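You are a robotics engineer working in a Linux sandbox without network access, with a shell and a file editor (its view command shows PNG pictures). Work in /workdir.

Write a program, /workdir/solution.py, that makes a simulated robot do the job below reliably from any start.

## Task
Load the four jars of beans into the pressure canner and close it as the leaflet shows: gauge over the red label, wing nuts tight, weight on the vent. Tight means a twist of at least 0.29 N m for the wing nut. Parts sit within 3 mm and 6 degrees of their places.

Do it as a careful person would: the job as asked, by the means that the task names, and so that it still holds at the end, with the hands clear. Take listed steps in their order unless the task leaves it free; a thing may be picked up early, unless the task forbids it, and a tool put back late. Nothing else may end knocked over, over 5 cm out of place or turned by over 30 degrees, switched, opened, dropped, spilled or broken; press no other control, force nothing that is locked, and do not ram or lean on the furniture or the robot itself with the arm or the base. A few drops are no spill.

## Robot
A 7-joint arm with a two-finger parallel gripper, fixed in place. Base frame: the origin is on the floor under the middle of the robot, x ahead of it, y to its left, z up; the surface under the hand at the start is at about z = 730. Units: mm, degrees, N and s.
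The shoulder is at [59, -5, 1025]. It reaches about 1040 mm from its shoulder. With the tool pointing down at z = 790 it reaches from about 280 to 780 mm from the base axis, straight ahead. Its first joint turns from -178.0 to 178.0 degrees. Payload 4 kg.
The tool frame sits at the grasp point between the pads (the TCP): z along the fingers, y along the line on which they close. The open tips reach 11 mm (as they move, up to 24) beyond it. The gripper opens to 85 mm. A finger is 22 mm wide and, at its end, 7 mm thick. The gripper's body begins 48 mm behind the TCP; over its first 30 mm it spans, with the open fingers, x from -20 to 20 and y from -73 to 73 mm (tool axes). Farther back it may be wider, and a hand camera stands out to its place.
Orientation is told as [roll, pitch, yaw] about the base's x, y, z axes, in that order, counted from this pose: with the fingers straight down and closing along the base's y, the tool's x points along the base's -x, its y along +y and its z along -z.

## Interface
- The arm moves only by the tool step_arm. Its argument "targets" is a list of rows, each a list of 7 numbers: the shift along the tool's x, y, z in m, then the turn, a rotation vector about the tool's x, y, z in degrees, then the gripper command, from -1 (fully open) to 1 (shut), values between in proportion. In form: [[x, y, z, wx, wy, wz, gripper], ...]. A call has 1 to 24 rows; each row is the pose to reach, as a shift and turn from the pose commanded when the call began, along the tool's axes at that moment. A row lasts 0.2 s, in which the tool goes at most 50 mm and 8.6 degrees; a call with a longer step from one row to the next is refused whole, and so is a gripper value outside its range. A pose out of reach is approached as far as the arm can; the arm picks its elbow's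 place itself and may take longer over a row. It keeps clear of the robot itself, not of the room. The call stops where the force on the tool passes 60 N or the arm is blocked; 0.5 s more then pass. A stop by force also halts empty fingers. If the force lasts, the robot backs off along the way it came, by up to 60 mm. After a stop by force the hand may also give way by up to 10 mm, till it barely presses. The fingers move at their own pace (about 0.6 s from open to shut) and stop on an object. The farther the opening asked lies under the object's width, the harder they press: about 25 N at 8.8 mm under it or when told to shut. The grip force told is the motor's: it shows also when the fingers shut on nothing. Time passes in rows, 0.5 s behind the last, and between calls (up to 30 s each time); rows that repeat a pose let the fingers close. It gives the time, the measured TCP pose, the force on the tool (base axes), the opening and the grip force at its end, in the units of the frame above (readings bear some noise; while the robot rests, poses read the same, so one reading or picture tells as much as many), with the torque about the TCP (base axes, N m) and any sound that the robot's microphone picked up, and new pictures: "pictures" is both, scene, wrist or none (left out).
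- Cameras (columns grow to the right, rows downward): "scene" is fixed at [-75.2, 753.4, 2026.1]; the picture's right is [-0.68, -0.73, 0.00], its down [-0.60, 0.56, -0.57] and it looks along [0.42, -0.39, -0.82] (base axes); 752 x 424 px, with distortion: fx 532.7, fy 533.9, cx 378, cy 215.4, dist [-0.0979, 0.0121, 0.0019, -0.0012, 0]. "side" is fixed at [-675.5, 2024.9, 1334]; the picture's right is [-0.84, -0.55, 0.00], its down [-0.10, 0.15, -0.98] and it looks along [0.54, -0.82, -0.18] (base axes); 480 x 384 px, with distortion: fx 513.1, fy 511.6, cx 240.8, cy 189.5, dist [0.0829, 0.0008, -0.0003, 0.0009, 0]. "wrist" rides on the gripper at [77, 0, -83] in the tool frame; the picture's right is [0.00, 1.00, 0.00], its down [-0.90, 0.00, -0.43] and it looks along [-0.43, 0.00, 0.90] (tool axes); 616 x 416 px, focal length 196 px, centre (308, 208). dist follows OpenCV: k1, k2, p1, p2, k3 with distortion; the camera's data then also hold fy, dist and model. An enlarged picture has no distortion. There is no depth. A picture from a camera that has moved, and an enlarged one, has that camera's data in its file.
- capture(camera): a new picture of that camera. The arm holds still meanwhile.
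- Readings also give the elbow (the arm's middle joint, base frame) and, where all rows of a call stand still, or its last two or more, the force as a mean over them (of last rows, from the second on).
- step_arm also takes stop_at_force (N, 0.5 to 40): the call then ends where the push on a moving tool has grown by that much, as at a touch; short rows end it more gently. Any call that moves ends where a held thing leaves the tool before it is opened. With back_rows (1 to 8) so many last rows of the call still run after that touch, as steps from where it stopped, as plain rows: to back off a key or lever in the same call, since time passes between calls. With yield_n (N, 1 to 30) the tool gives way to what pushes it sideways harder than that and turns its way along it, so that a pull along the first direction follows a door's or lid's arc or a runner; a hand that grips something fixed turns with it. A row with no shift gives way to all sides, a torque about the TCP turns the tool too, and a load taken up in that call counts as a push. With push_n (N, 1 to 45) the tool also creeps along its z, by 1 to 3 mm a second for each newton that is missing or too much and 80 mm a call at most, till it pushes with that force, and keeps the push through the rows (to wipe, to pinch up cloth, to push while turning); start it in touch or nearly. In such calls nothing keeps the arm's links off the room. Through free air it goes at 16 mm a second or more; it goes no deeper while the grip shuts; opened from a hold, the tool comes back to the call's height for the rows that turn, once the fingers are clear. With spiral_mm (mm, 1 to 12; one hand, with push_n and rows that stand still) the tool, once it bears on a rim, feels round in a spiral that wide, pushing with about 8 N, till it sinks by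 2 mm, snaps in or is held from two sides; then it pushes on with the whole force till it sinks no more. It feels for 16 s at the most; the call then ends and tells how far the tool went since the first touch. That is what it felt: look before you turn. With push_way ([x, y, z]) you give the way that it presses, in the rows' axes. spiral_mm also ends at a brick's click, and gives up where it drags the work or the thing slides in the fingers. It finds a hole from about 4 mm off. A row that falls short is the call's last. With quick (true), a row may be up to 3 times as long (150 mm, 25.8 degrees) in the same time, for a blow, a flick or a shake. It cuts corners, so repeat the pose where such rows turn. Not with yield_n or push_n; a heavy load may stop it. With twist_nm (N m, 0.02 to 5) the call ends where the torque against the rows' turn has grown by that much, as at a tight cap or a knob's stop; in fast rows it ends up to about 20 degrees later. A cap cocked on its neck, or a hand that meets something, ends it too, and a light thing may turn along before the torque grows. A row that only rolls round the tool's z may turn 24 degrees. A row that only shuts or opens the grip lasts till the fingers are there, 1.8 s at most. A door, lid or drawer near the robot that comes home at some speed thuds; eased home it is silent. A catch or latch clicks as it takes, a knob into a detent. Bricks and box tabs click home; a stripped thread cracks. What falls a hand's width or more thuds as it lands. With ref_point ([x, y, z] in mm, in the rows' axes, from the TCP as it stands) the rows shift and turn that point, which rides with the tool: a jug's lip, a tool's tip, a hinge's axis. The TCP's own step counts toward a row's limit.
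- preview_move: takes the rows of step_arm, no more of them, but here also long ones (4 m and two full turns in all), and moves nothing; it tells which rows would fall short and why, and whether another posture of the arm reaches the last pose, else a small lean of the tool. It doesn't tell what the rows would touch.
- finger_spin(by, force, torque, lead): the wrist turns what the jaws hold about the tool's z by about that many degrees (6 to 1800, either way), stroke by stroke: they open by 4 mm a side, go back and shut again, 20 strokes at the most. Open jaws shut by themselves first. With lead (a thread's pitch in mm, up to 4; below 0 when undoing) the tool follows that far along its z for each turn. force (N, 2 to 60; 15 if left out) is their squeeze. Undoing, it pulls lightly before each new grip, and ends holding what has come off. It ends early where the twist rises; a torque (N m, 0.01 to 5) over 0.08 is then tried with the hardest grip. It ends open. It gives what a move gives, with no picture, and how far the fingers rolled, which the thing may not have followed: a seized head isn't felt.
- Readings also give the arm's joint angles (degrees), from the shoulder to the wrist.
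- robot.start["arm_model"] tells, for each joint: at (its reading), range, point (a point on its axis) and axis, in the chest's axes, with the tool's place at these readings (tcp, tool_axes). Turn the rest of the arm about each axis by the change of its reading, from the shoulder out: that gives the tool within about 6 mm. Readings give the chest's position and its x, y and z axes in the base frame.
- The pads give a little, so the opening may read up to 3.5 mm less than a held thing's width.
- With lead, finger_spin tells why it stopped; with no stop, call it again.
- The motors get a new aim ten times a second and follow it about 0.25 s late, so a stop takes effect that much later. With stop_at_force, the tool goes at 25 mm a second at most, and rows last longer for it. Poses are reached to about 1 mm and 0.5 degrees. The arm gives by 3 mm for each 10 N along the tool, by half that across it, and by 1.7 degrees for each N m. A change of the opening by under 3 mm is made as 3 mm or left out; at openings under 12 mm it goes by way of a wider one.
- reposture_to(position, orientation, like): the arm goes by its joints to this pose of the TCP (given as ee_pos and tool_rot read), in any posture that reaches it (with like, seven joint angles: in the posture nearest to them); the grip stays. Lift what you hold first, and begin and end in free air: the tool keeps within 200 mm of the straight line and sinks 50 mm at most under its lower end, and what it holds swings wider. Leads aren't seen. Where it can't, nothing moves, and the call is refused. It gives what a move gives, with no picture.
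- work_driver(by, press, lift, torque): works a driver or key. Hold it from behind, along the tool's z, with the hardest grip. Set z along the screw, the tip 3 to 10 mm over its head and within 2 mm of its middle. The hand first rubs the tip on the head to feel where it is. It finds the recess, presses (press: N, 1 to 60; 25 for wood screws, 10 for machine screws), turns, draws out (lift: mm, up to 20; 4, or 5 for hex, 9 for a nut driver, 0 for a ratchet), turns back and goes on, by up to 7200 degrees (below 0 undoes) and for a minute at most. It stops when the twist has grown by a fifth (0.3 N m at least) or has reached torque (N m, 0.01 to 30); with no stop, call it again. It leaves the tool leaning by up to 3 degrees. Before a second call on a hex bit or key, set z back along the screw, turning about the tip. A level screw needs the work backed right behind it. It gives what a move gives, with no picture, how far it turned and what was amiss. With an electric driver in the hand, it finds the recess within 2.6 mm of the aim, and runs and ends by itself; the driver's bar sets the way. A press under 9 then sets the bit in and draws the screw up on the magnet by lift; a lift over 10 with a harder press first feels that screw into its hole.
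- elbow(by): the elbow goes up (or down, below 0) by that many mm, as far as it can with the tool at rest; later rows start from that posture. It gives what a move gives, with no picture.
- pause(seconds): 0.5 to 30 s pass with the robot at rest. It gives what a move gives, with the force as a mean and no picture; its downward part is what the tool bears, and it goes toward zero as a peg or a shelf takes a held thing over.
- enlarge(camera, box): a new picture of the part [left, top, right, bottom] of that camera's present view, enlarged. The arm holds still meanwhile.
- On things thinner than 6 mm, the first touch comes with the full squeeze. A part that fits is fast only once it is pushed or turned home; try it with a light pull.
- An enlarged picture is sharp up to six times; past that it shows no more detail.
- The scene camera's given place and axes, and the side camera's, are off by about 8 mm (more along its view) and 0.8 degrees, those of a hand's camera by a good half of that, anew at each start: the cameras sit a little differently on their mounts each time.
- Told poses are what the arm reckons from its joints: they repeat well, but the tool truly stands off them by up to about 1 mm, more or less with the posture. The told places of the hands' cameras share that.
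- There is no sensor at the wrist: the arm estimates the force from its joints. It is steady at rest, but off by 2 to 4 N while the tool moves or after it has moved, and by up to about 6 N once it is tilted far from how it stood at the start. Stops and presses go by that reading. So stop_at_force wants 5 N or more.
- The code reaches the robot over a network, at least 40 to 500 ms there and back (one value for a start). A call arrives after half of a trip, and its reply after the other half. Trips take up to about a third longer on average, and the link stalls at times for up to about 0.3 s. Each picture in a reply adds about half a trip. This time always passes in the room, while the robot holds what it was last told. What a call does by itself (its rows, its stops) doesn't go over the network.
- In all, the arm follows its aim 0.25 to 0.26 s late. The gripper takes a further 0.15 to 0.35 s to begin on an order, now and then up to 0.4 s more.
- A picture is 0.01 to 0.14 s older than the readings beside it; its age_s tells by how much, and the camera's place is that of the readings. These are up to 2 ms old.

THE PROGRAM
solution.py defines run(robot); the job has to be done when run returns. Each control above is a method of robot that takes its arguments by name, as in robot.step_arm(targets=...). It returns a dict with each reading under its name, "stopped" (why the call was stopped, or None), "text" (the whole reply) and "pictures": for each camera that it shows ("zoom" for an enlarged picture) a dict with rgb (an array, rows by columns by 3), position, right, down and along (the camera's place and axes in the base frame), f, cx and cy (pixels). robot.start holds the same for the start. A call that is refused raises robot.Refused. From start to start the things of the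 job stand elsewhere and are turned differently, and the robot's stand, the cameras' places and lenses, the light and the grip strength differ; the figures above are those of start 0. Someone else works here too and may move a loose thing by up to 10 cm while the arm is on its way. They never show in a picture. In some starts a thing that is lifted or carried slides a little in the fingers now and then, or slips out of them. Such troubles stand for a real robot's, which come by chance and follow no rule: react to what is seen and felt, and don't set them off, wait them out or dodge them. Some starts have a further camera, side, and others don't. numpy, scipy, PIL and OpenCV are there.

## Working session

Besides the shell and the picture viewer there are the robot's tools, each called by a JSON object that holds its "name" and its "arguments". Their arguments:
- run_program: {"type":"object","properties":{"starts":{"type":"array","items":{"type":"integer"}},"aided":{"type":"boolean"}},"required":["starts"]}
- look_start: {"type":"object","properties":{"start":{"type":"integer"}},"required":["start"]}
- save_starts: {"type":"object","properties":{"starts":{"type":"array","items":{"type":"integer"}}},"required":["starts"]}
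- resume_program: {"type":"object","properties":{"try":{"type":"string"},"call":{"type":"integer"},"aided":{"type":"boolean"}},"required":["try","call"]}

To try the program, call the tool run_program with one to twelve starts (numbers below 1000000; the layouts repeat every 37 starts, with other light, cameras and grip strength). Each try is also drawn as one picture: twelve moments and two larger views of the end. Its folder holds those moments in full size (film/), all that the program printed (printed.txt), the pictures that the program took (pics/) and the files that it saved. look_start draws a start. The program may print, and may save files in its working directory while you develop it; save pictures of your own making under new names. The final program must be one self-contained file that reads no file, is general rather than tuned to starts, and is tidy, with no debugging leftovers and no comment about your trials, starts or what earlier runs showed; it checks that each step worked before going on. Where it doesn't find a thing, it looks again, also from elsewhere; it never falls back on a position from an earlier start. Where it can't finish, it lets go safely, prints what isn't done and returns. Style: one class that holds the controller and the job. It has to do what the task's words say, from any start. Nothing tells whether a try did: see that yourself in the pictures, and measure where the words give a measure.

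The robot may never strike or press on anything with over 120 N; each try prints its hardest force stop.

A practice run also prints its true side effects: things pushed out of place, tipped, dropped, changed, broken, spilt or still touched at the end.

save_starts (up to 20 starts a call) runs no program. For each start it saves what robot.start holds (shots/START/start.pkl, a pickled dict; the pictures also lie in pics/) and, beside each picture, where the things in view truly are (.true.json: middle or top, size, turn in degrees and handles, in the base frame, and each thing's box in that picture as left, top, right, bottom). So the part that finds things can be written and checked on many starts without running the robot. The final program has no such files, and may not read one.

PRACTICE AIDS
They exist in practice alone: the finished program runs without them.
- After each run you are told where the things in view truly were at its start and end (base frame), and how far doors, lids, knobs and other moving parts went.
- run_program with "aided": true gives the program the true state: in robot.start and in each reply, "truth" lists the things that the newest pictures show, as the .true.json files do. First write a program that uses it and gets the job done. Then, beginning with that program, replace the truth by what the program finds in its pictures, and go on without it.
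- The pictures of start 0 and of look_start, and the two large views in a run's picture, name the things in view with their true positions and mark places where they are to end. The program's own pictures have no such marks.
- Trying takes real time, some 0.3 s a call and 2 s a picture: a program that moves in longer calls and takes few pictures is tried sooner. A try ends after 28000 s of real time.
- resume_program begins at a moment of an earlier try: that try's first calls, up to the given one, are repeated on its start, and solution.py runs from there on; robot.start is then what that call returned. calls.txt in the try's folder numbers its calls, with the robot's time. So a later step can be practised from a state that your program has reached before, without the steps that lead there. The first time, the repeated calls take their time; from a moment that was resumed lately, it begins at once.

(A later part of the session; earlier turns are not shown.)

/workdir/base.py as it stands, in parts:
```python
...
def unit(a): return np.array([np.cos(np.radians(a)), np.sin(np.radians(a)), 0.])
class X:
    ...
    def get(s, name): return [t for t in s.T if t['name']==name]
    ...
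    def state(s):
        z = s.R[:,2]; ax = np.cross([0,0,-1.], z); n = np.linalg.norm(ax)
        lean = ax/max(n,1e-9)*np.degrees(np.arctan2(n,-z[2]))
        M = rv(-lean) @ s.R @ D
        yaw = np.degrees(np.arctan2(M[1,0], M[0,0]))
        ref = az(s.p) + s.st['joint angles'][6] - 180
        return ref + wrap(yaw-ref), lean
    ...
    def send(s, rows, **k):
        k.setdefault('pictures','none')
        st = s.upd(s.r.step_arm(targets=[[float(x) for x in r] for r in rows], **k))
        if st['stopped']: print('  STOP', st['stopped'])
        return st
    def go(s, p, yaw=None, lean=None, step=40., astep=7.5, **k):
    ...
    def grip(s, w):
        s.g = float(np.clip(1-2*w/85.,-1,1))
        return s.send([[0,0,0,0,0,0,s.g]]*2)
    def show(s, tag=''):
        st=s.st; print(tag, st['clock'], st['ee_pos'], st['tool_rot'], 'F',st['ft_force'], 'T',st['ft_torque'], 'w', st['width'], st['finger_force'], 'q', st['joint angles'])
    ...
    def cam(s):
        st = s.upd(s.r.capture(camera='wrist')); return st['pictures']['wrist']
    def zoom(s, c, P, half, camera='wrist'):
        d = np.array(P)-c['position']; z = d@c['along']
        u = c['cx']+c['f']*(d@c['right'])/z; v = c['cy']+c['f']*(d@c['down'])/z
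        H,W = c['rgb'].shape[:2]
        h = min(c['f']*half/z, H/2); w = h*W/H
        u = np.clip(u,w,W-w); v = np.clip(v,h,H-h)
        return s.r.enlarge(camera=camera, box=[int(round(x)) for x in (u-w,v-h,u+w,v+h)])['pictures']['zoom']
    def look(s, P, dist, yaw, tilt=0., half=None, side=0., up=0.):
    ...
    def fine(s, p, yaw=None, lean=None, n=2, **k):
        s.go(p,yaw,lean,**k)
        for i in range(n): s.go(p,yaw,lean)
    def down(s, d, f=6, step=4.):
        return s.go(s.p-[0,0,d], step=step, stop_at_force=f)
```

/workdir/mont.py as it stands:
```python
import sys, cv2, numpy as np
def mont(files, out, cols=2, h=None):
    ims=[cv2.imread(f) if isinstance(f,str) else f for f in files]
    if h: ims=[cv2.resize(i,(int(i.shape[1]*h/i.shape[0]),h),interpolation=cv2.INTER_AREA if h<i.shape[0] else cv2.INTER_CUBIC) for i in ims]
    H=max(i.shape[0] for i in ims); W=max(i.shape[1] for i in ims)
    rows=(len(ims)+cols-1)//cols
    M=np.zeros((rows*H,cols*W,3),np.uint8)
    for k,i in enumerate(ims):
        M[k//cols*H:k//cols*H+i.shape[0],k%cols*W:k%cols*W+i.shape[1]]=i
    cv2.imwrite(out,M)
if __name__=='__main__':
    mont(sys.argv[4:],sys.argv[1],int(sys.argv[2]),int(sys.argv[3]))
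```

{"name": "resume_program", "arguments": {"try": "010_start0", "call": 266, "aided": true}}

```text
start 0: the program ran to its end; ended at 481 s after 48 calls; force stops 0; side effects: cn nut2 is still touched; cn lid is still touched; picture: runs/011_start0/film.png
truly, at the start (base frame, mm): canner pot middle [577.0, 65.0, 813.0], turned -90.0 degrees; jar rack middle [585.0, 339.0, 792.0], turned -86.0 degrees; bean jar middle [437.0, 503.0, 782.0], turned 96.0 degrees; bean jar middle [399.0, 99.0, 782.0], turned -88.0 degrees; bean jar middle [388.0, 329.0, 782.0], turned 128.0 degrees; bean jar middle [388.0, 215.0, 782.0], turned 66.0 degrees; canner lid middle [616.0, -240.0, 768.0], turned -101.0 degrees; vent weight middle [375.0, -274.0, 750.0], turned -52.0 degrees; wing nut middle [414.0, -49.0, 742.0], turned 86.0 degrees; wing nut middle [353.0, -100.0, 742.0], turned -166.0 degrees; wing nut middle [421.0, -160.0, 742.0], turned 42.0 degrees
truly, at the end (base frame, mm): canner pot middle [578.0, 65.0, 813.0], turned -91.0 degrees; bean jar middle [371.0, 474.0, 782.0], turned 97.0 degrees; canner lid middle [579.0, 64.0, 906.0], turned -91.0 degrees; vent weight middle [375.0, -274.0, 750.0], turned -52.0 degrees; wing nut middle [414.0, -49.0, 742.0], turned 86.0 degrees; wing nut middle [353.0, -100.0, 742.0], turned -166.0 degrees; wing nut middle [693.0, 62.0, 895.0], turned -33.0 degrees; leaflet middle [862.0, 422.0, 863.0], turned -90.0 degrees
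.16 Tax 0.11 [1.4, -2.6, 3.9] 28.1 [682.9, 64.7, 914.8]  []
-148 -148.0 Tz 0.22 Tax 0.16 [1.8, -1.2, 5.0] 28.1 [683.4, 64.7, 915.3]  []
-154 -154.1 Tz 0.22 Tax 0.17 [1.5, -3.0, 4.4] 28.1 [683.1, 63.2, 915.6]  []
-160 -160.3 Tz 0.21 Tax 0.08 [0.8, -2.6, 3.5] 28.1 [682.5, 65.0, 914.9]  []
-166 -165.9 Tz 0.08 Tax -0.03 [0.9, -1.9, 4.3] 28.1 [683.8, 64.3, 914.9] [([692.0, 64.0, 895.0], 44.0), ([577.0, 65.0, 813.0], -90.0)] []
-172 -171.9 Tz 0.27 Tax 0.21 [-0.4, -2.7, 4.9] 28.1 [683.1, 63.9, 915.2] [([692.0, 64.0, 895.0], 38.0), ([577.0, 65.0, 813.0], -90.0)] []
-178 -177.9 Tz 0.04 Tax -0.08 [-1.4, -3.6, 4.4] 28.1 [682.9, 64.1, 914.7] [([692.0, 64.0, 895.0], 32.0), ([577.0, 65.0, 813.0], -90.0)] []
-184 -184.0 Tz 0.11 Tax -0.06 [-1.3, -4.7, 2.7] 28.1 [683.9, 64.1, 914.5] [([691.0, 64.0, 895.0], 27.0), ([577.0, 65.0, 813.0], -90.0)] []
-190 -190.0 Tz 0.18 Tax 0.01 [0.6, -3.6, 3.5] 28.1 [682.7, 65.2, 915.6] [([691.0, 64.0, 895.0], 21.0), ([576.0, 65.0, 813.0], -90.0)] []
-196 -196.2 Tz 0.11 Tax -0.02 [0.2, -2.4, 3.7] 27.6 [682.5, 64.0, 914.5] [([691.0, 64.0, 895.0], 18.0), ([576.0, 65.0, 813.0], -90.0)] []
-202 -202.0 Tz 0.17 Tax 0.11 [-0.6, -3.6, 4.0] 28.1 [684.0, 63.7, 915.5] [([691.0, 64.0, 895.0], 16.0), ([576.0, 65.0, 813.0], -90.0)] []
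-208 -207.7 Tz 0.12 Tax 0.03 [0.6, -3.6, 5.0] 28.1 [683.7, 63.9, 915.6] [([691.0, 64.0, 895.0], 11.0), ([576.0, 65.0, 813.0], -90.0)] []
-214 -214.1 Tz 0.26 Tax 0.12 [1.9, -4.8, 4.2] 29.1 [683.5, 63.9, 915.3] [([691.0, 64.0, 895.0], 7.0), ([576.0, 65.0, 813.0], -90.0)] []
-220 -220.0 Tz 0.21 Tax 0.10 [0.6, -2.8, 3.9] 32.0 [682.4, 65.4, 913.8] [([691.0, 64.0, 895.0], -1.0), ([576.0, 65.0, 813.0], -90.0)] []
-226 -225.2 Tz 0.48 Tax 0.40 [-2.4, -3.2, 3.6] 30.0 [681.7, 64.3, 913.5] [([691.0, 64.0, 895.0], -4.0), ([576.0, 65.0, 813.0], -90.0)] []
-232 -231.6 Tz 0.78 Tax 0.75 [-5.6, -3.3, 3.5] 30.0 [681.8, 64.5, 913.6] [([692.0, 64.0, 895.0], -10.0), ([577.0, 65.0, 813.0], -90.0)] []
-238 -237.5 Tz 1.00 Tax 1.02 [-7.2, -3.5, 0.5] 30.4 [681.9, 64.8, 913.5] [([692.0, 64.0, 895.0], -16.0), ([577.0, 65.0, 813.0], -90.0)] []
-244 -243.7 Tz 1.26 Tax 1.25 [-8.5, -3.5, 0.5] 31.6 [682.8, 64.7, 913.5] [([692.0, 64.0, 895.0], -22.0), ([577.0, 65.0, 813.0], -90.0)] []
-250 -249.9 Tz 1.17 Tax 1.25 [-3.8, -4.4, -4.5] 32.0 [684.3, 63.5, 913.4] [([693.0, 63.0, 895.0], -28.0), ([578.0, 65.0, 813.0], -91.0)] []
-256 -255.9 Tz 1.50 Tax 1.47 [-2.6, -5.0, -5.0] 32.8 [684.3, 63.1, 913.4] [([693.0, 62.0, 895.0], -33.0), ([578.0, 65.0, 813.0], -91.0)] []
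```

```bash
cd /workdir; head -9 runs/011_start0/printed.txt | cut -c1-150; tail -12 runs/011_start0/calls.txt | tr '\n' ';'; cat > exp.py <<'E'
def run(robot):
    x = X(robot); x.g=1-2*28/85
    pot=np.array([560.3,65.55,0]); Z=lambda z:np.array([0,0,z]); O=[0,0,0]
    def nut(n='wing nut'): 
        x.cam(); return [(t['centre'],t['yaw'],t['tilt']) for t in x.get(n)+x.get('canner pot') if t['centre'][2]>800]
    y,L=x.state(); print(nut()); x.go(x.p,y+25); x.show(); print(nut()); x.go(x.p+Z(100))
    W=np.array([375.3,-272.7,0]); x.grip(60)
    x.go(W+Z(1020),-200,O); x.fine(W+Z(764),-200,O); x.grip(0); x.show('wt'); c=x.cam(); x.zoom(c,W+Z(760),35)
    x.go(x.p+Z(260)); V=pot+62.3*unit(-.5); x.go(V+Z(1020),-180,O); x.fine(V+Z(962),-180,O); x.show();c=x.cam(); x.zoom(c,V+Z(925),35)
    x.down(40,6,step=1.5); x.show('touch'); print(nut('vent weight'))
    x.down(10,10,step=1); x.show('touch'); print(nut('vent weight'), x.st['text'])
    x.grip(50); x.go(x.p+Z(40)); print(nut('vent weight')); c=x.cam(); x.zoom(c,V+Z(925),35)
    x.look(V+Z(930),220,-200,30,45,up=40)
    x.go([600,250,1080],-180,O)
    x.look([862,422,863],330,-360+25,40,up=30); c=x.cam()
    x.zoom(c,[820,450,900],60);x.zoom(c,[820,350,900],60)
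E
cat base.py exp.py > solution.py
```

```text
  STOP stopped in row 20: the force on the tool changed by as much as was asked; the commanded pose now lies on the row's line, as far along as the to
touch 452.8 [683.8, 64.1, 911.7] [22.1, 0.1, -85.4] F [1.4, -0.8, 3.8] T [0.32, 0.4, 0.08] w 28.1 0.9 q [10.3, 35.6, 7.0, 87.0, -6.7, 35.7, 93.9]
tipz 889.1694323340271
 453.7 [682.9, 63.8, 914.3] [21.8, -0.2, -84.9] F [2.3, -1.4, 2.5] T [0.36, 0.21, 0.1] w 28.1 1.5 q [10.4, 35.4, 7.1, 86.5, -6.3, 36.6, 94.1]
 455.6 [683.9, 65.3, 916.8] [16.9, 14.2, -123.0] F [0.8, -1.1, 3.6] T [0.31, -0.03, 0.17] w 28.1 1.1 q [15.8, 35.7, 16.3, 86.5, -16.4, 37.7, 61.6]
-130 -129.9 Tz 0.19 Tax 0.09 [1.4, -2.1, 4.4] 28.1 [682.3, 63.8, 914.7]  []
-136 -136.0 Tz 0.29 Tax 0.14 [1.7, -3.4, 4.7] 28.1 [683.8, 64.1, 914.1]  []
-142 -141.8 Tz 0.16 Tax 0.11 [1.4, -2.6, 3.9] 28.1 [682.9, 64.7, 914.8]  []
-148 -148.0 Tz 0.22 Tax 0.16 [1.8, -1.2, 5.0] 28.1 [683.4, 64.7, 915.3]  []
303 474.7 s step_arm;304 474.9 s capture;305 475.8 s step_arm;306 476.0 s capture;307 477.0 s step_arm;308 477.2 s capture;309 478.1 s step_arm;310 478.3 s capture;311 479.3 s step_arm;312 479.5 s capture;313 480.4 s step_arm;314 480.6 s capture;
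```

{"name": "resume_program", "arguments": {"try": "011_start0", "call": 307, "aided": true}}

```text
start 0: the program ran to its end; ended at 525 s after 38 calls; force stops 0; side effects: none; picture: runs/012_start0/film.png
truly, at the start (base frame, mm): canner pot middle [577.0, 65.0, 813.0], turned -90.0 degrees; jar rack middle [585.0, 339.0, 792.0], turned -86.0 degrees; bean jar middle [437.0, 503.0, 782.0], turned 96.0 degrees; bean jar middle [399.0, 99.0, 782.0], turned -88.0 degrees; bean jar middle [388.0, 329.0, 782.0], turned 128.0 degrees; bean jar middle [388.0, 215.0, 782.0], turned 66.0 degrees; canner lid middle [616.0, -240.0, 768.0], turned -101.0 degrees; vent weight middle [375.0, -274.0, 750.0], turned -52.0 degrees; wing nut middle [414.0, -49.0, 742.0], turned 86.0 degrees; wing nut middle [353.0, -100.0, 742.0], turned -166.0 degrees; wing nut middle [421.0, -160.0, 742.0], turned 42.0 degrees
truly, at the end (base frame, mm): canner pot middle [577.0, 65.0, 813.0], turned -90.0 degrees; bean jar middle [371.0, 474.0, 782.0], turned 97.0 degrees; canner lid middle [577.0, 64.0, 906.0], turned -90.0 degrees; vent weight middle [622.0, 65.0, 923.0], turned -31.0 degrees; wing nut middle [414.0, -49.0, 742.0], turned 86.0 degrees; wing nut middle [353.0, -100.0, 742.0], turned -166.0 degrees; leaflet middle [862.0, 422.0, 863.0], turned -90.0 degrees; yellow plug middle [535.0, 620.0, 736.0], turned -90.0 degrees
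[([692.0, 64.0, 895.0], -16.0, 0), ([577.0, 65.0, 813.0], -90.0, 0)]
  STOP stopped in row 4: the held thing left the tool; the commanded pose is now the measured one
 478.8 [686.4, 64.5, 918.6] [-14.7, 17.5, 143.4] F [-1.6, -1.3, 2.9] T [0.26, 0.02, 0.14] w 28.1 0.2 q [28.9, 38.9, 38.6, 87.4, -37.5, 42.0, -11.8]
[([692.0, 64.0, 895.0], -17.0, 0), ([577.0, 65.0, 813.0], -90.0, 0)]
wt 491.9 [375.6, -272.9, 763.4] [0.0, 0.1, 159.6] F [0.4, -0.3, 0.6] T [0.4, 0.03, 0.06] w 31.2 24.4 q [-18.5, 42.9, 33.2, 113.0, -39.7, 35.8, 57.6]
 501.7 [622.8, 65.3, 962.2] [0.1, -0.1, -179.6] F [0.2, -0.4, -0.9] T [0.22, 0.14, 0.13] w 31.2 24.4 q [23.9, 41.3, 35.3, 67.1, -22.9, 78.3, 9.4]
  STOP stopped in row 20: the force on the tool changed by as much as was asked; the commanded pose now lies on the row's line, as far along as the tool got
touch 507.0 [622.7, 65.2, 936.5] [0.1, -0.1, -179.7] F [0.0, -1.8, 2.1] T [0.33, 0.0, 0.16] w 31.2 24.8 q [23.9, 42.4, 34.6, 70.0, -23.3, 74.4, 10.0]
[([622.0, 65.0, 923.0], -31.0, 0), ([577.0, 65.0, 813.0], -90.0, 0)]
  STOP stopped in row 8: the force on the tool changed by as much as was asked; the commanded pose now lies on the row's line, as far along as the tool got
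touch 509.5 [622.5, 65.3, 936.5] [0.1, -0.1, -179.7] F [-0.3, -1.4, 3.1] T [0.34, 0.04, 0.12] w 31.2 25.5 q [23.8, 42.4, 34.4, 70.0, -23.2, 74.5, 9.9]
[([622.0, 65.0, 923.0], -31.0, 0), ([577.0, 65.0, 813.0], -90.0, 0)] taken
[([622.0, 65.0, 923.0], -31.0, 1), ([577.0, 65.0, 813.0], -90.0, 0)]
look 45.6 514.8 [647.3, 55.5, 1015.4] [-2.6, -14.9, 170.4] F [-0.3, 0.8, 0.6] T [-0.12, -0.07, 0.13] w 49.6 0.1 q [6.3, 58.0, 24.0, 20.6, -25.7, 117.4, -9.6]
look 1.5 524.1 [703.6, 346.9, 1012.0] [-0.2, -39.9, 24.8] F [-0.2, -2.6, 3.0] T [0.21, 0.39, 0.24] w 49.6 0.2 q [57.4, 42.3, 52.3, 78.5, -54.2, 39.1, -147.3]
```

```bash
cd /workdir; python3 mont.py tmp/a.png 3 416 runs/012_start0/pics/*zoom.png
```

```text
(no output)
```

View /workdir/tmp/a.png

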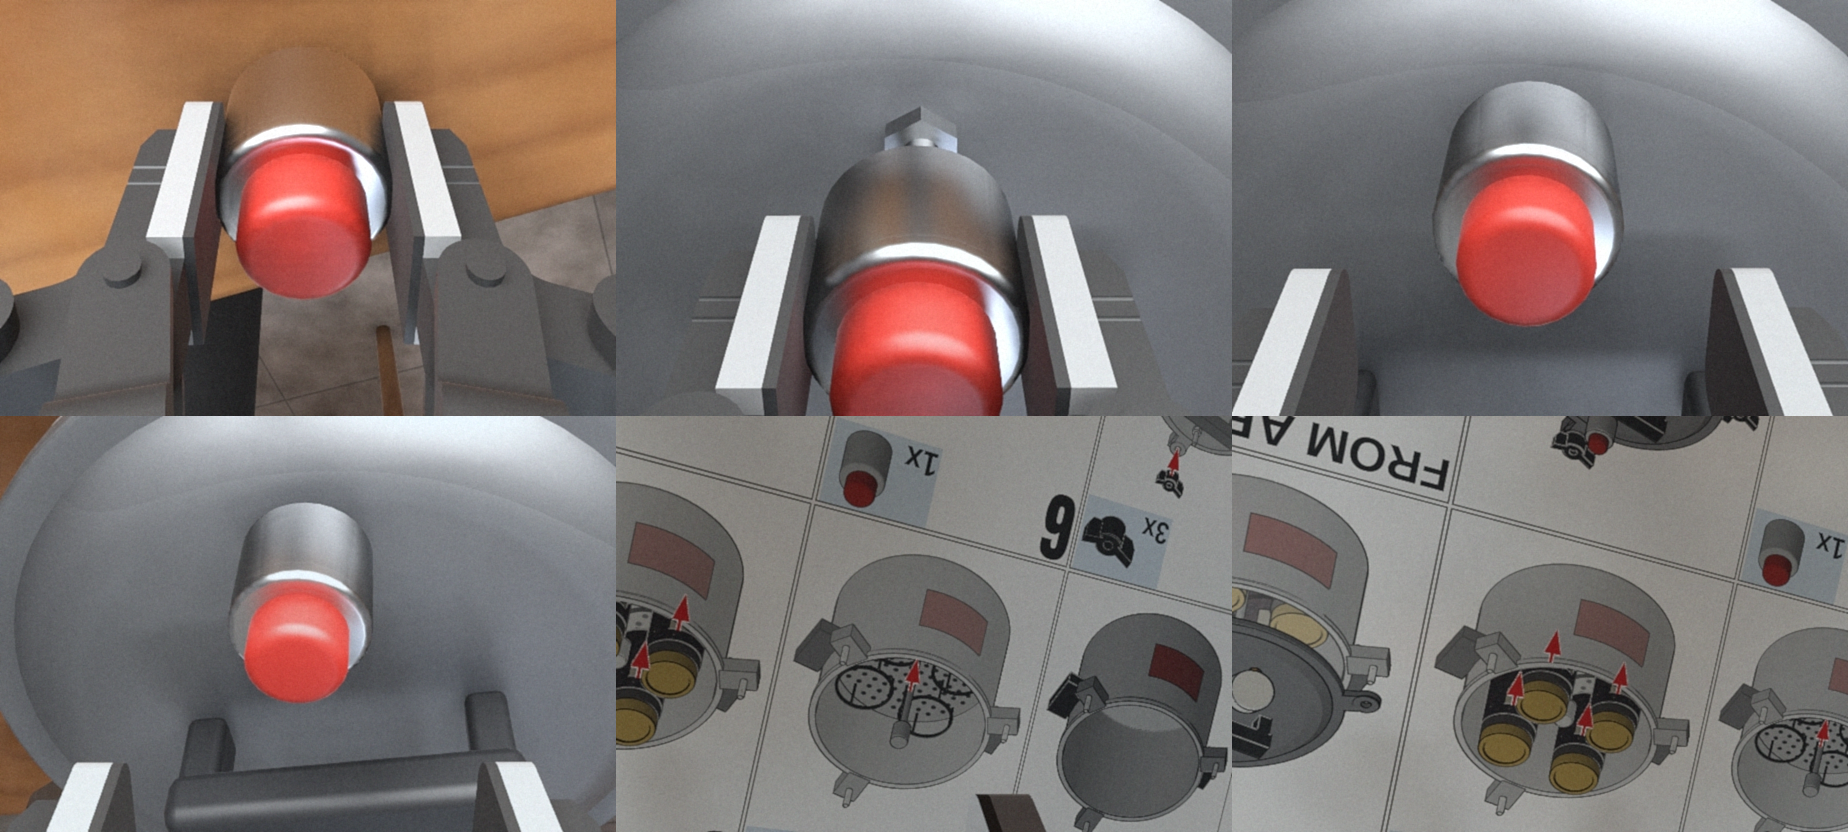

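```bash
cd /workdir
tail -3 runs/009_start0/calls.txt; cat > exp.py <<'E'
def run(robot):
    x = X(robot); x.g=1-2*62/85
    pot=np.array([559.3,65.55,0]); Z=lambda z:np.array([0,0,z]); O=[0,0,0]
    def nut(n='wing nut'): 
        x.cam(); return [(t['centre'],t['yaw'],t['tilt']) for t in x.get(n)+x.get('canner pot') if t['centre'][2]>800]
    S0=x.p*[1,1,0]; x.go(x.p+Z(100)); x.grip(40)
    N=np.array([414,-49,0]); S=pot+[0,-1.5,0]+133*unit(-1)
    x.go(N+Z(1020),-94,O); x.fine(N+Z(760),-94,O); x.grip(0); x.show('nut'); x.go(x.p+Z(240)); x.go(S+Z(1000),-180,O)
    for d in [(0,0),(1,0),(2,0),(3,0),(-1,0),(-2,0),(-3,0),(0,1),(0,2),(0,3),(0,-1),(0,-2),(0,-3)]:
        x.fine(S+[*d,933],-180,O,n=1); x.go(x.p-Z(16),step=2,stop_at_force=6); print(d,x.p-S,x.st['ft_force']); x.go(x.p*[1,1,0]+Z(933))
    x.fine(S+Z(933),-180,O,n=1); x.down(16); x.grip(40); x.go(x.p+Z(60))
    x.go(S0+Z(980),-136+180-180,O); x.fine(S0+Z(912),-136,O); x.grip(0)
    x.send([[0,0,0,0,0,0,1]]*10,push_n=40); x.go(x.p,-136-25)
    for k in range(14):
        st=x.send([[0,0,0,0,0,3*(i+1),1] for i in range(3)],push_n=42); print(st['tool_rot'][2],st['ft_torque'][2],st['ft_force'],st['width'],nut(),[l for l in st['text'].split('\n') if 'sound' in l or 'crack' in l])
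E
cat base.py exp.py > solution.py
```

```text
262 407.6 s step_arm
263 409.1 s step_arm
264 409.2 s capture
```

{"name": "resume_program", "arguments": {"try": "009_start0", "call": 263, "aided": true}}

```text
start 0: the program ran to its end; ended at 525 s after 101 calls; force stops 0; side effects: cn lid is still touched; cn nut2 is still touched; picture: runs/013_start0/film.png
truly, at the start (base frame, mm): canner pot middle [577.0, 65.0, 813.0], turned -90.0 degrees; jar rack middle [585.0, 339.0, 792.0], turned -86.0 degrees; bean jar middle [437.0, 503.0, 782.0], turned 96.0 degrees; bean jar middle [399.0, 99.0, 782.0], turned -88.0 degrees; bean jar middle [388.0, 329.0, 782.0], turned 128.0 degrees; bean jar middle [388.0, 215.0, 782.0], turned 66.0 degrees; canner lid middle [616.0, -240.0, 768.0], turned -101.0 degrees; vent weight middle [375.0, -274.0, 750.0], turned -52.0 degrees; wing nut middle [414.0, -49.0, 742.0], turned 86.0 degrees; wing nut middle [353.0, -100.0, 742.0], turned -166.0 degrees; wing nut middle [421.0, -160.0, 742.0], turned 42.0 degrees
truly, at the end (base frame, mm): canner pot middle [556.0, 65.0, 813.0], turned -103.0 degrees; bean jar middle [371.0, 474.0, 782.0], turned 97.0 degrees; canner lid middle [556.0, 64.0, 906.0], turned -103.0 degrees; vent weight middle [375.0, -274.0, 750.0], turned -52.0 degrees; wing nut middle [715.0, -11.0, 741.0], turned -175.0 degrees; wing nut middle [353.0, -100.0, 742.0], turned -166.0 degrees; wing nut middle [499.0, 196.0, 895.0], turned -151.0 degrees; leaflet middle [862.0, 422.0, 863.0], turned -90.0 degrees
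e commanded pose now lies on the row's line, as far along as the tool got
(0, 3) [ -0.1   3.7 926.7] [-0.9, -1.1, 3.0]
  STOP stopped in row 7: the force on the tool changed by as much as was asked; the commanded pose now lies on the row's line, as far along as the tool got
(0, -1) [ -0.6  -0.7 926.7] [-1.4, -0.8, 2.9]
  STOP stopped in row 7: the force on the tool changed by as much as was asked; the commanded pose now lies on the row's line, as far along as the tool got
(0, -2) [ -0.4  -2.1 926.6] [-0.6, -1.2, 4.0]
  STOP stopped in row 7: the force on the tool changed by as much as was asked; the commanded pose now lies on the row's line, as far along as the tool got
(0, -3) [ -0.3  -3.  926.5] [-2.4, -1.6, 3.2]
  STOP stopped in row 4: the force on the tool changed by as much as was asked; the commanded pose now lies on the row's line, as far along as the tool got
-168.8 0.82 [2.3, -0.8, 40.5] 27.6 [([492.0, 179.0, 895.0], -137.0, 0), ([580.0, 65.0, 813.0], -89.0, 0)] []
-177.3 0.71 [5.2, 0.5, 40.1] 30.0 [([492.0, 179.0, 895.0], -137.0, 0), ([580.0, 65.0, 813.0], -89.0, 0)] []
173.5 0.79 [10.3, 0.8, 41.3] 32.5 [([492.0, 178.0, 895.0], -137.0, 0), ([580.0, 65.0, 813.0], -89.0, 0)] []
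164.2 0.86 [14.7, 0.5, 39.9] 34.0 [([492.0, 178.0, 895.0], -137.0, 0), ([580.0, 65.0, 813.0], -89.0, 0)] []
154.6 0.52 [11.3, 0.3, 43.6] 34.4 [([492.0, 178.0, 895.0], -137.0, 0), ([580.0, 66.0, 813.0], -89.0, 0)] []
145.5 0.47 [13.9, -3.2, 42.1] 34.8 [([492.0, 179.0, 895.0], -137.0, 0), ([580.0, 66.0, 813.0], -88.0, 0)] []
136.7 0.77 [14.6, -8.9, 42.5] 34.0 [([492.0, 179.0, 895.0], -137.0, 0), ([580.0, 66.0, 814.0], -88.0, 0)] []
126.7 0.38 [0.8, -18.8, 46.6] 19.6 [([492.0, 181.0, 895.0], -140.0, 0), ([575.0, 65.0, 814.0], -91.0, 0)] []
118.0 0.64 [2.7, -16.8, 40.5] 18.8 [([493.0, 184.0, 895.0], -142.0, 0), ([571.0, 64.0, 814.0], -93.0, 0)] []
108.3 -0.01 [-3.4, -18.2, 39.6] 14.4 [([494.0, 187.0, 895.0], -145.0, 0), ([566.0, 63.0, 814.0], -96.0, 0)] []
99.5 0.27 [-5.0, -20.0, 43.5] 10.8 [([495.0, 188.0, 895.0], -146.0, 0), ([565.0, 64.0, 814.0], -97.0, 0)] []
90.8 0.37 [-8.2, -12.2, 44.0] 0.0 [([498.0, 196.0, 895.0], -151.0, 0), ([556.0, 65.0, 813.0], -103.0, 0)] []
  STOP stopped in row 3: the held thing left the tool; the commanded pose is now the measured one
82.4 0.17 [-1.7, -3.3, 5.2] 0.0 [([499.0, 196.0, 895.0], -151.0, 0), ([556.0, 65.0, 813.0], -103.0, 0)] []
73.5 0.16 [-8.2, -4.9, 38.9] 0.0 [([499.0, 196.0, 895.0], -151.0, 0), ([556.0, 65.0, 813.0], -103.0, 0)] []
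```

```bash
cd /workdir; ls; cat base.py; cat exp.py; cat runs/013_start0/printed.txt | head -80
```

```text
base.py
exp.py
fit.py
mont.py
pics
runs
shots
solution.py
start0
tmp
import numpy as np, cv2, pickle
from scipy.spatial.transform import Rotation as Rot
np.set_printoptions(precision=1, suppress=True, linewidth=200)
D = np.diag([-1., 1., -1.])
SH = np.array([60., 0., 1025.])
def rz(a): return Rot.from_euler('z', a, degrees=True).as_matrix()
def rv(v): return Rot.from_rotvec(np.asarray(v,float), degrees=True).as_matrix()
def az(p): return np.degrees(np.arctan2(p[1], p[0]-60))
def wrap(a, per=360.): return (a+per/2) % per - per/2
def unit(a): return np.array([np.cos(np.radians(a)), np.sin(np.radians(a)), 0.])
class X:
    def __init__(s, robot):
        s.r = robot; s.st = robot.start; s.g = -1; s.truth = {}; s.n=0
        s.upd(robot.start)
    def upd(s, st):
        s.st = {**s.st, **st}
        if st.get('truth'): s.T = st['truth']
        return st
    def get(s, name): return [t for t in s.T if t['name']==name]
    @property
    def p(s): return np.array(s.st['ee_pos'], float)
    @property
    def R(s): return Rot.from_euler('xyz', s.st['tool_rot'], degrees=True).as_matrix() @ D
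    def state(s):
        z = s.R[:,2]; ax = np.cross([0,0,-1.], z); n = np.linalg.norm(ax)
        lean = ax/max(n,1e-9)*np.degrees(np.arctan2(n,-z[2]))
        M = rv(-lean) @ s.R @ D
        yaw = np.degrees(np.arctan2(M[1,0], M[0,0]))
        ref = az(s.p) + s.st['joint angles'][6] - 180
        return ref + wrap(yaw-ref), lean
    def rows(s, poses, g=None):
        p, R = s.p, s.R
        return [[*(R.T@(q-p)/1000), *Rot.from_matrix(R.T@Q).as_rotvec(degrees=True), s.g if g is None else g] for q,Q in poses]
    def send(s, rows, **k):
        k.setdefault('pictures','none')
        st = s.upd(s.r.step_arm(targets=[[float(x) for x in r] for r in rows], **k))
        if st['stopped']: print('  STOP', st['stopped'])
        return st
    def go(s, p, yaw=None, lean=None, step=40., astep=7.5, **k):
        y0, l0 = s.state(); p0 = s.p; p = np.array(p, float)
        yaw = y0 if yaw is None else yaw; lean = l0 if lean is None else np.array(lean,float)
        n = int(max(1, np.ceil(np.linalg.norm(p-p0)/step), np.ceil((abs(yaw-y0)+np.linalg.norm(lean-l0))/astep)))
        poses = [(p0+(p-p0)*t, rv(l0+(lean-l0)*t)@rz(y0+(yaw-y0)*t)@D) for t in np.arange(1,n+1)/n]
        for i in range(0,n,20):
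            st = s.send(s.rows(poses[i:i+20]), **k)
            if st['stopped']: break
        return st
    def grip(s, w):
        s.g = float(np.clip(1-2*w/85.,-1,1))
        return s.send([[0,0,0,0,0,0,s.g]]*2)
    def show(s, tag=''):
        st=s.st; print(tag, st['clock'], st['ee_pos'], st['tool_rot'], 'F',st['ft_force'], 'T',st['ft_torque'], 'w', st['width'], st['finger_force'], 'q', st['joint angles'])
    def lean_out(s, a, ang):
        "tool z leans toward azimuth a"
        return np.cross([0,0,-1.], unit(a))*ang
    def cam(s):
        st = s.upd(s.r.capture(camera='wrist')); return st['pictures']['wrist']
    def zoom(s, c, P, half, camera='wrist'):
        d = np.array(P)-c['position']; z = d@c['along']
        u = c['cx']+c['f']*(d@c['right'])/z; v = c['cy']+c['f']*(d@c['down'])/z
        H,W = c['rgb'].shape[:2]
        h = min(c['f']*half/z, H/2); w = h*W/H
        u = np.clip(u,w,W-w); v = np.clip(v,h,H-h)
        return s.r.enlarge(camera=camera, box=[int(round(x)) for x in (u-w,v-h,u+w,v+h)])['pictures']['zoom']
    def look(s, P, dist, yaw, tilt=0., half=None, side=0., up=0.):
        "camera axis through P; tilt>0 makes the view flatter"
        lean = s.lean_out(yaw, tilt); R = rv(lean)@rz(yaw)@D
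        d = R@np.array([-.4309,0,.9024]); dn = R@np.array([-.9024,0,-.4309])
        cam = np.array(P,float) - d*dist + R[:,1]*side + dn*up
        p = cam - R@np.array([77,0,-83.])
        s.go(p, yaw=yaw, lean=lean); s.show('look %.1f'%np.linalg.norm(p-s.p))
        c = s.cam()
        if half: s.zoom(c,P,half)
        return c
    def fine(s, p, yaw=None, lean=None, n=2, **k):
        s.go(p,yaw,lean,**k)
        for i in range(n): s.go(p,yaw,lean)
    def down(s, d, f=6, step=4.):
        return s.go(s.p-[0,0,d], step=step, stop_at_force=f)
def run(robot):
    x = X(robot); x.g=1-2*62/85
    pot=np.array([559.3,65.55,0]); Z=lambda z:np.array([0,0,z]); O=[0,0,0]
    def nut(n='wing nut'): 
        x.cam(); return [(t['centre'],t['yaw'],t['tilt']) for t in x.get(n)+x.get('canner pot') if t['centre'][2]>800]
    S0=x.p*[1,1,0]; x.go(x.p+Z(100)); x.grip(40)
    N=np.array([414,-49,0]); S=pot+[0,-1.5,0]+133*unit(-1)
    x.go(N+Z(1020),-94,O); x.fine(N+Z(760),-94,O); x.grip(0); x.show('nut'); x.go(x.p+Z(240)); x.go(S+Z(1000),-180,O)
    for d in [(0,0),(1,0),(2,0),(3,0),(-1,0),(-2,0),(-3,0),(0,1),(0,2),(0,3),(0,-1),(0,-2),(0,-3)]:
        x.fine(S+[*d,933],-180,O,n=1); x.go(x.p-Z(16),step=2,stop_at_force=6); print(d,x.p-S,x.st['ft_force']); x.go(x.p*[1,1,0]+Z(933))
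    x.fine(S+Z(933),-180,O,n=1); x.down(16); x.grip(40); x.go(x.p+Z(60))
    x.go(S0+Z(980),-136+180-180,O); x.fine(S0+Z(912),-136,O); x.grip(0)
    x.send([[0,0,0,0,0,0,1]]*10,push_n=40); x.go(x.p,-136-25)
    for k in range(14):
        st=x.send([[0,0,0,0,0,3*(i+1),1] for i in range(3)],push_n=42); print(st['tool_rot'][2],st['ft_torque'][2],st['ft_force'],st['width'],nut(),[l for l in st['text'].split('\n') if 'sound' in l or 'crack' in l])
nut 420.5 [414.2, -49.0, 760.2] [0.2, 0.1, -93.9] F [-1.0, 0.1, 1.5] T [0.01, 0.03, -0.01] w 24.0 24.3 q [16.8, 39.9, 34.9, 124.6, -48.3, 29.6, 141.6]
  STOP stopped in row 7: the force on the tool changed by as much as was asked; the commanded pose now lies on the row's line, as far along as the tool got
(0, 0) [  0.4   0.7 926.8] [0.3, -0.7, 1.2]
  STOP stopped in row 7: the force on the tool changed by as much as was asked; the commanded pose now lies on the row's line, as far along as the tool got
(1, 0) [  1.    0.8 926.7] [-1.0, -0.4, 1.9]
  STOP stopped in row 6: the force on the tool changed by as much as was asked; the commanded pose now lies on the row's line, as far along as the tool got
(2, 0) [  1.7  -0.3 927.1] [-1.0, -0.3, 2.3]
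  STOP stopped in row 7: the force on the tool changed by as much as was asked; the commanded pose now lies on the row's line, as far along as the tool got
(3, 0) [  2.9  -0.  927. ] [-0.6, 0.4, 1.9]
  STOP stopped in row 7: the force on the tool changed by as much as was asked; the commanded pose now lies on the row's line, as far along as the tool got
(-1, 0) [ -1.5   0.3 927. ] [0.4, 0.1, 2.0]
  STOP stopped in row 6: the force on the tool changed by as much as was asked; the commanded pose now lies on the row's line, as far along as the tool got
(-2, 0) [ -2.    0.7 927. ] [-0.3, -1.1, 2.7]
  STOP stopped in row 7: the force on the tool changed by as much as was asked; the commanded pose now lies on the row's line, as far along as the tool got
(-3, 0) [ -3.3   0.2 926.7] [-0.7, -0.8, 2.4]
  STOP stopped in row 7: the force on the tool changed by as much as was asked; the commanded pose now lies on the row's line, as far along as the tool got
(0, 1) [  0.1   1.1 926.8] [-0.8, -0.3, 2.6]
  STOP stopped in row 7: the force on the tool changed by as much as was asked; the commanded pose now lies on the row's line, as far along as the tool got
(0, 2) [  0.    3.  926.9] [-1.0, -0.5, 2.3]
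  STOP stopped in row 7: the force on the tool changed by as much as was asked; the commanded pose now lies on the row's line, as far along as the tool got
(0, 3) [ -0.1   3.7 926.7] [-0.9, -1.1, 3.0]
  STOP stopped in row 7: the force on the tool changed by as much as was asked; the commanded pose now lies on the row's line, as far along as the tool got
(0, -1) [ -0.6  -0.7 926.7] [-1.4, -0.8, 2.9]
  STOP stopped in row 7: the force on the tool changed by as much as was asked; the commanded pose now lies on the row's line, as far along as the tool got
(0, -2) [ -0.4  -2.1 926.6] [-0.6, -1.2, 4.0]
  STOP stopped in row 7: the force on the tool changed by as much as was asked; the commanded pose now lies on the row's line, as far along as the tool got
(0, -3) [ -0.3  -3.  926.5] [-2.4, -1.6, 3.2]
  STOP stopped in row 4: the force on the tool changed by as much as was asked; the commanded pose now lies on the row's line, as far along as the tool got
-168.8 0.82 [2.3, -0.8, 40.5] 27.6 [([492.0, 179.0, 895.0], -137.0, 0), ([580.0, 65.0, 813.0], -89.0, 0)] []
-177.3 0.71 [5.2, 0.5, 40.1] 30.0 [([492.0, 179.0, 895.0], -137.0, 0), ([580.0, 65.0, 813.0], -89.0, 0)] []
173.5 0.79 [10.3, 0.8, 41.3] 32.5 [([492.0, 178.0, 895.0], -137.0, 0), ([580.0, 65.0, 813.0], -89.0, 0)] []
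164.2 0.86 [14.7, 0.5, 39.9] 34.0 [([492.0, 178.0, 895.0], -137.0, 0), ([580.0, 65.0, 813.0], -89.0, 0)] []
154.6 0.52 [11.3, 0.3, 43.6] 34.4 [([492.0, 178.0, 895.0], -137.0, 0), ([580.0, 66.0, 813.0], -89.0, 0)] []
145.5 0.47 [13.9, -3.2, 42.1] 34.8 [([492.0, 179.0, 895.0], -137.0, 0), ([580.0, 66.0, 813.0], -88.0, 0)] []
136.7 0.77 [14.6, -8.9, 42.5] 34.0 [([492.0, 179.0, 895.0], -137.0, 0), ([580.0, 66.0, 814.0], -88.0, 0)] []
126.7 0.38 [0.8, -18.8, 46.6] 19.6 [([492.0, 181.0, 895.0], -140.0, 0), ([575.0, 65.0, 814.0], -91.0, 0)] []
118.0 0.64 [2.7, -16.8, 40.5] 18.8 [([493.0, 184.0, 895.0], -142.0, 0), ([571.0, 64.0, 814.0], -93.0, 0)] []
108.3 -0.01 [-3.4, -18.2, 39.6] 14.4 [([494.0, 187.0, 895.0], -145.0, 0), ([566.0, 63.0, 814.0], -96.0, 0)] []
99.5 0.27 [-5.0, -20.0, 43.5] 10.8 [([495.0, 188.0, 895.0], -146.0, 0), ([565.0, 64.0, 814.0], -97.0, 0)] []
90.8 0.37 [-8.2, -12.2, 44.0] 0.0 [([498.0, 196.0, 895.0], -151.0, 0), ([556.0, 65.0, 813.0], -103.0, 0)] []
  STOP stopped in row 3: the held thing left the tool; the commanded pose is now the measured one
82.4 0.17 [-1.7, -3.3, 5.2] 0.0 [([499.0, 196.0, 895.0], -151.0, 0), ([556.0, 65.0, 813.0], -103.0, 0)] []
73.5 0.16 [-8.2, -4.9, 38.9] 0.0 [([499.0, 196.0, 895.0], -151.0, 0), ([556.0, 65.0, 813.0], -103.0, 0)] []
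```

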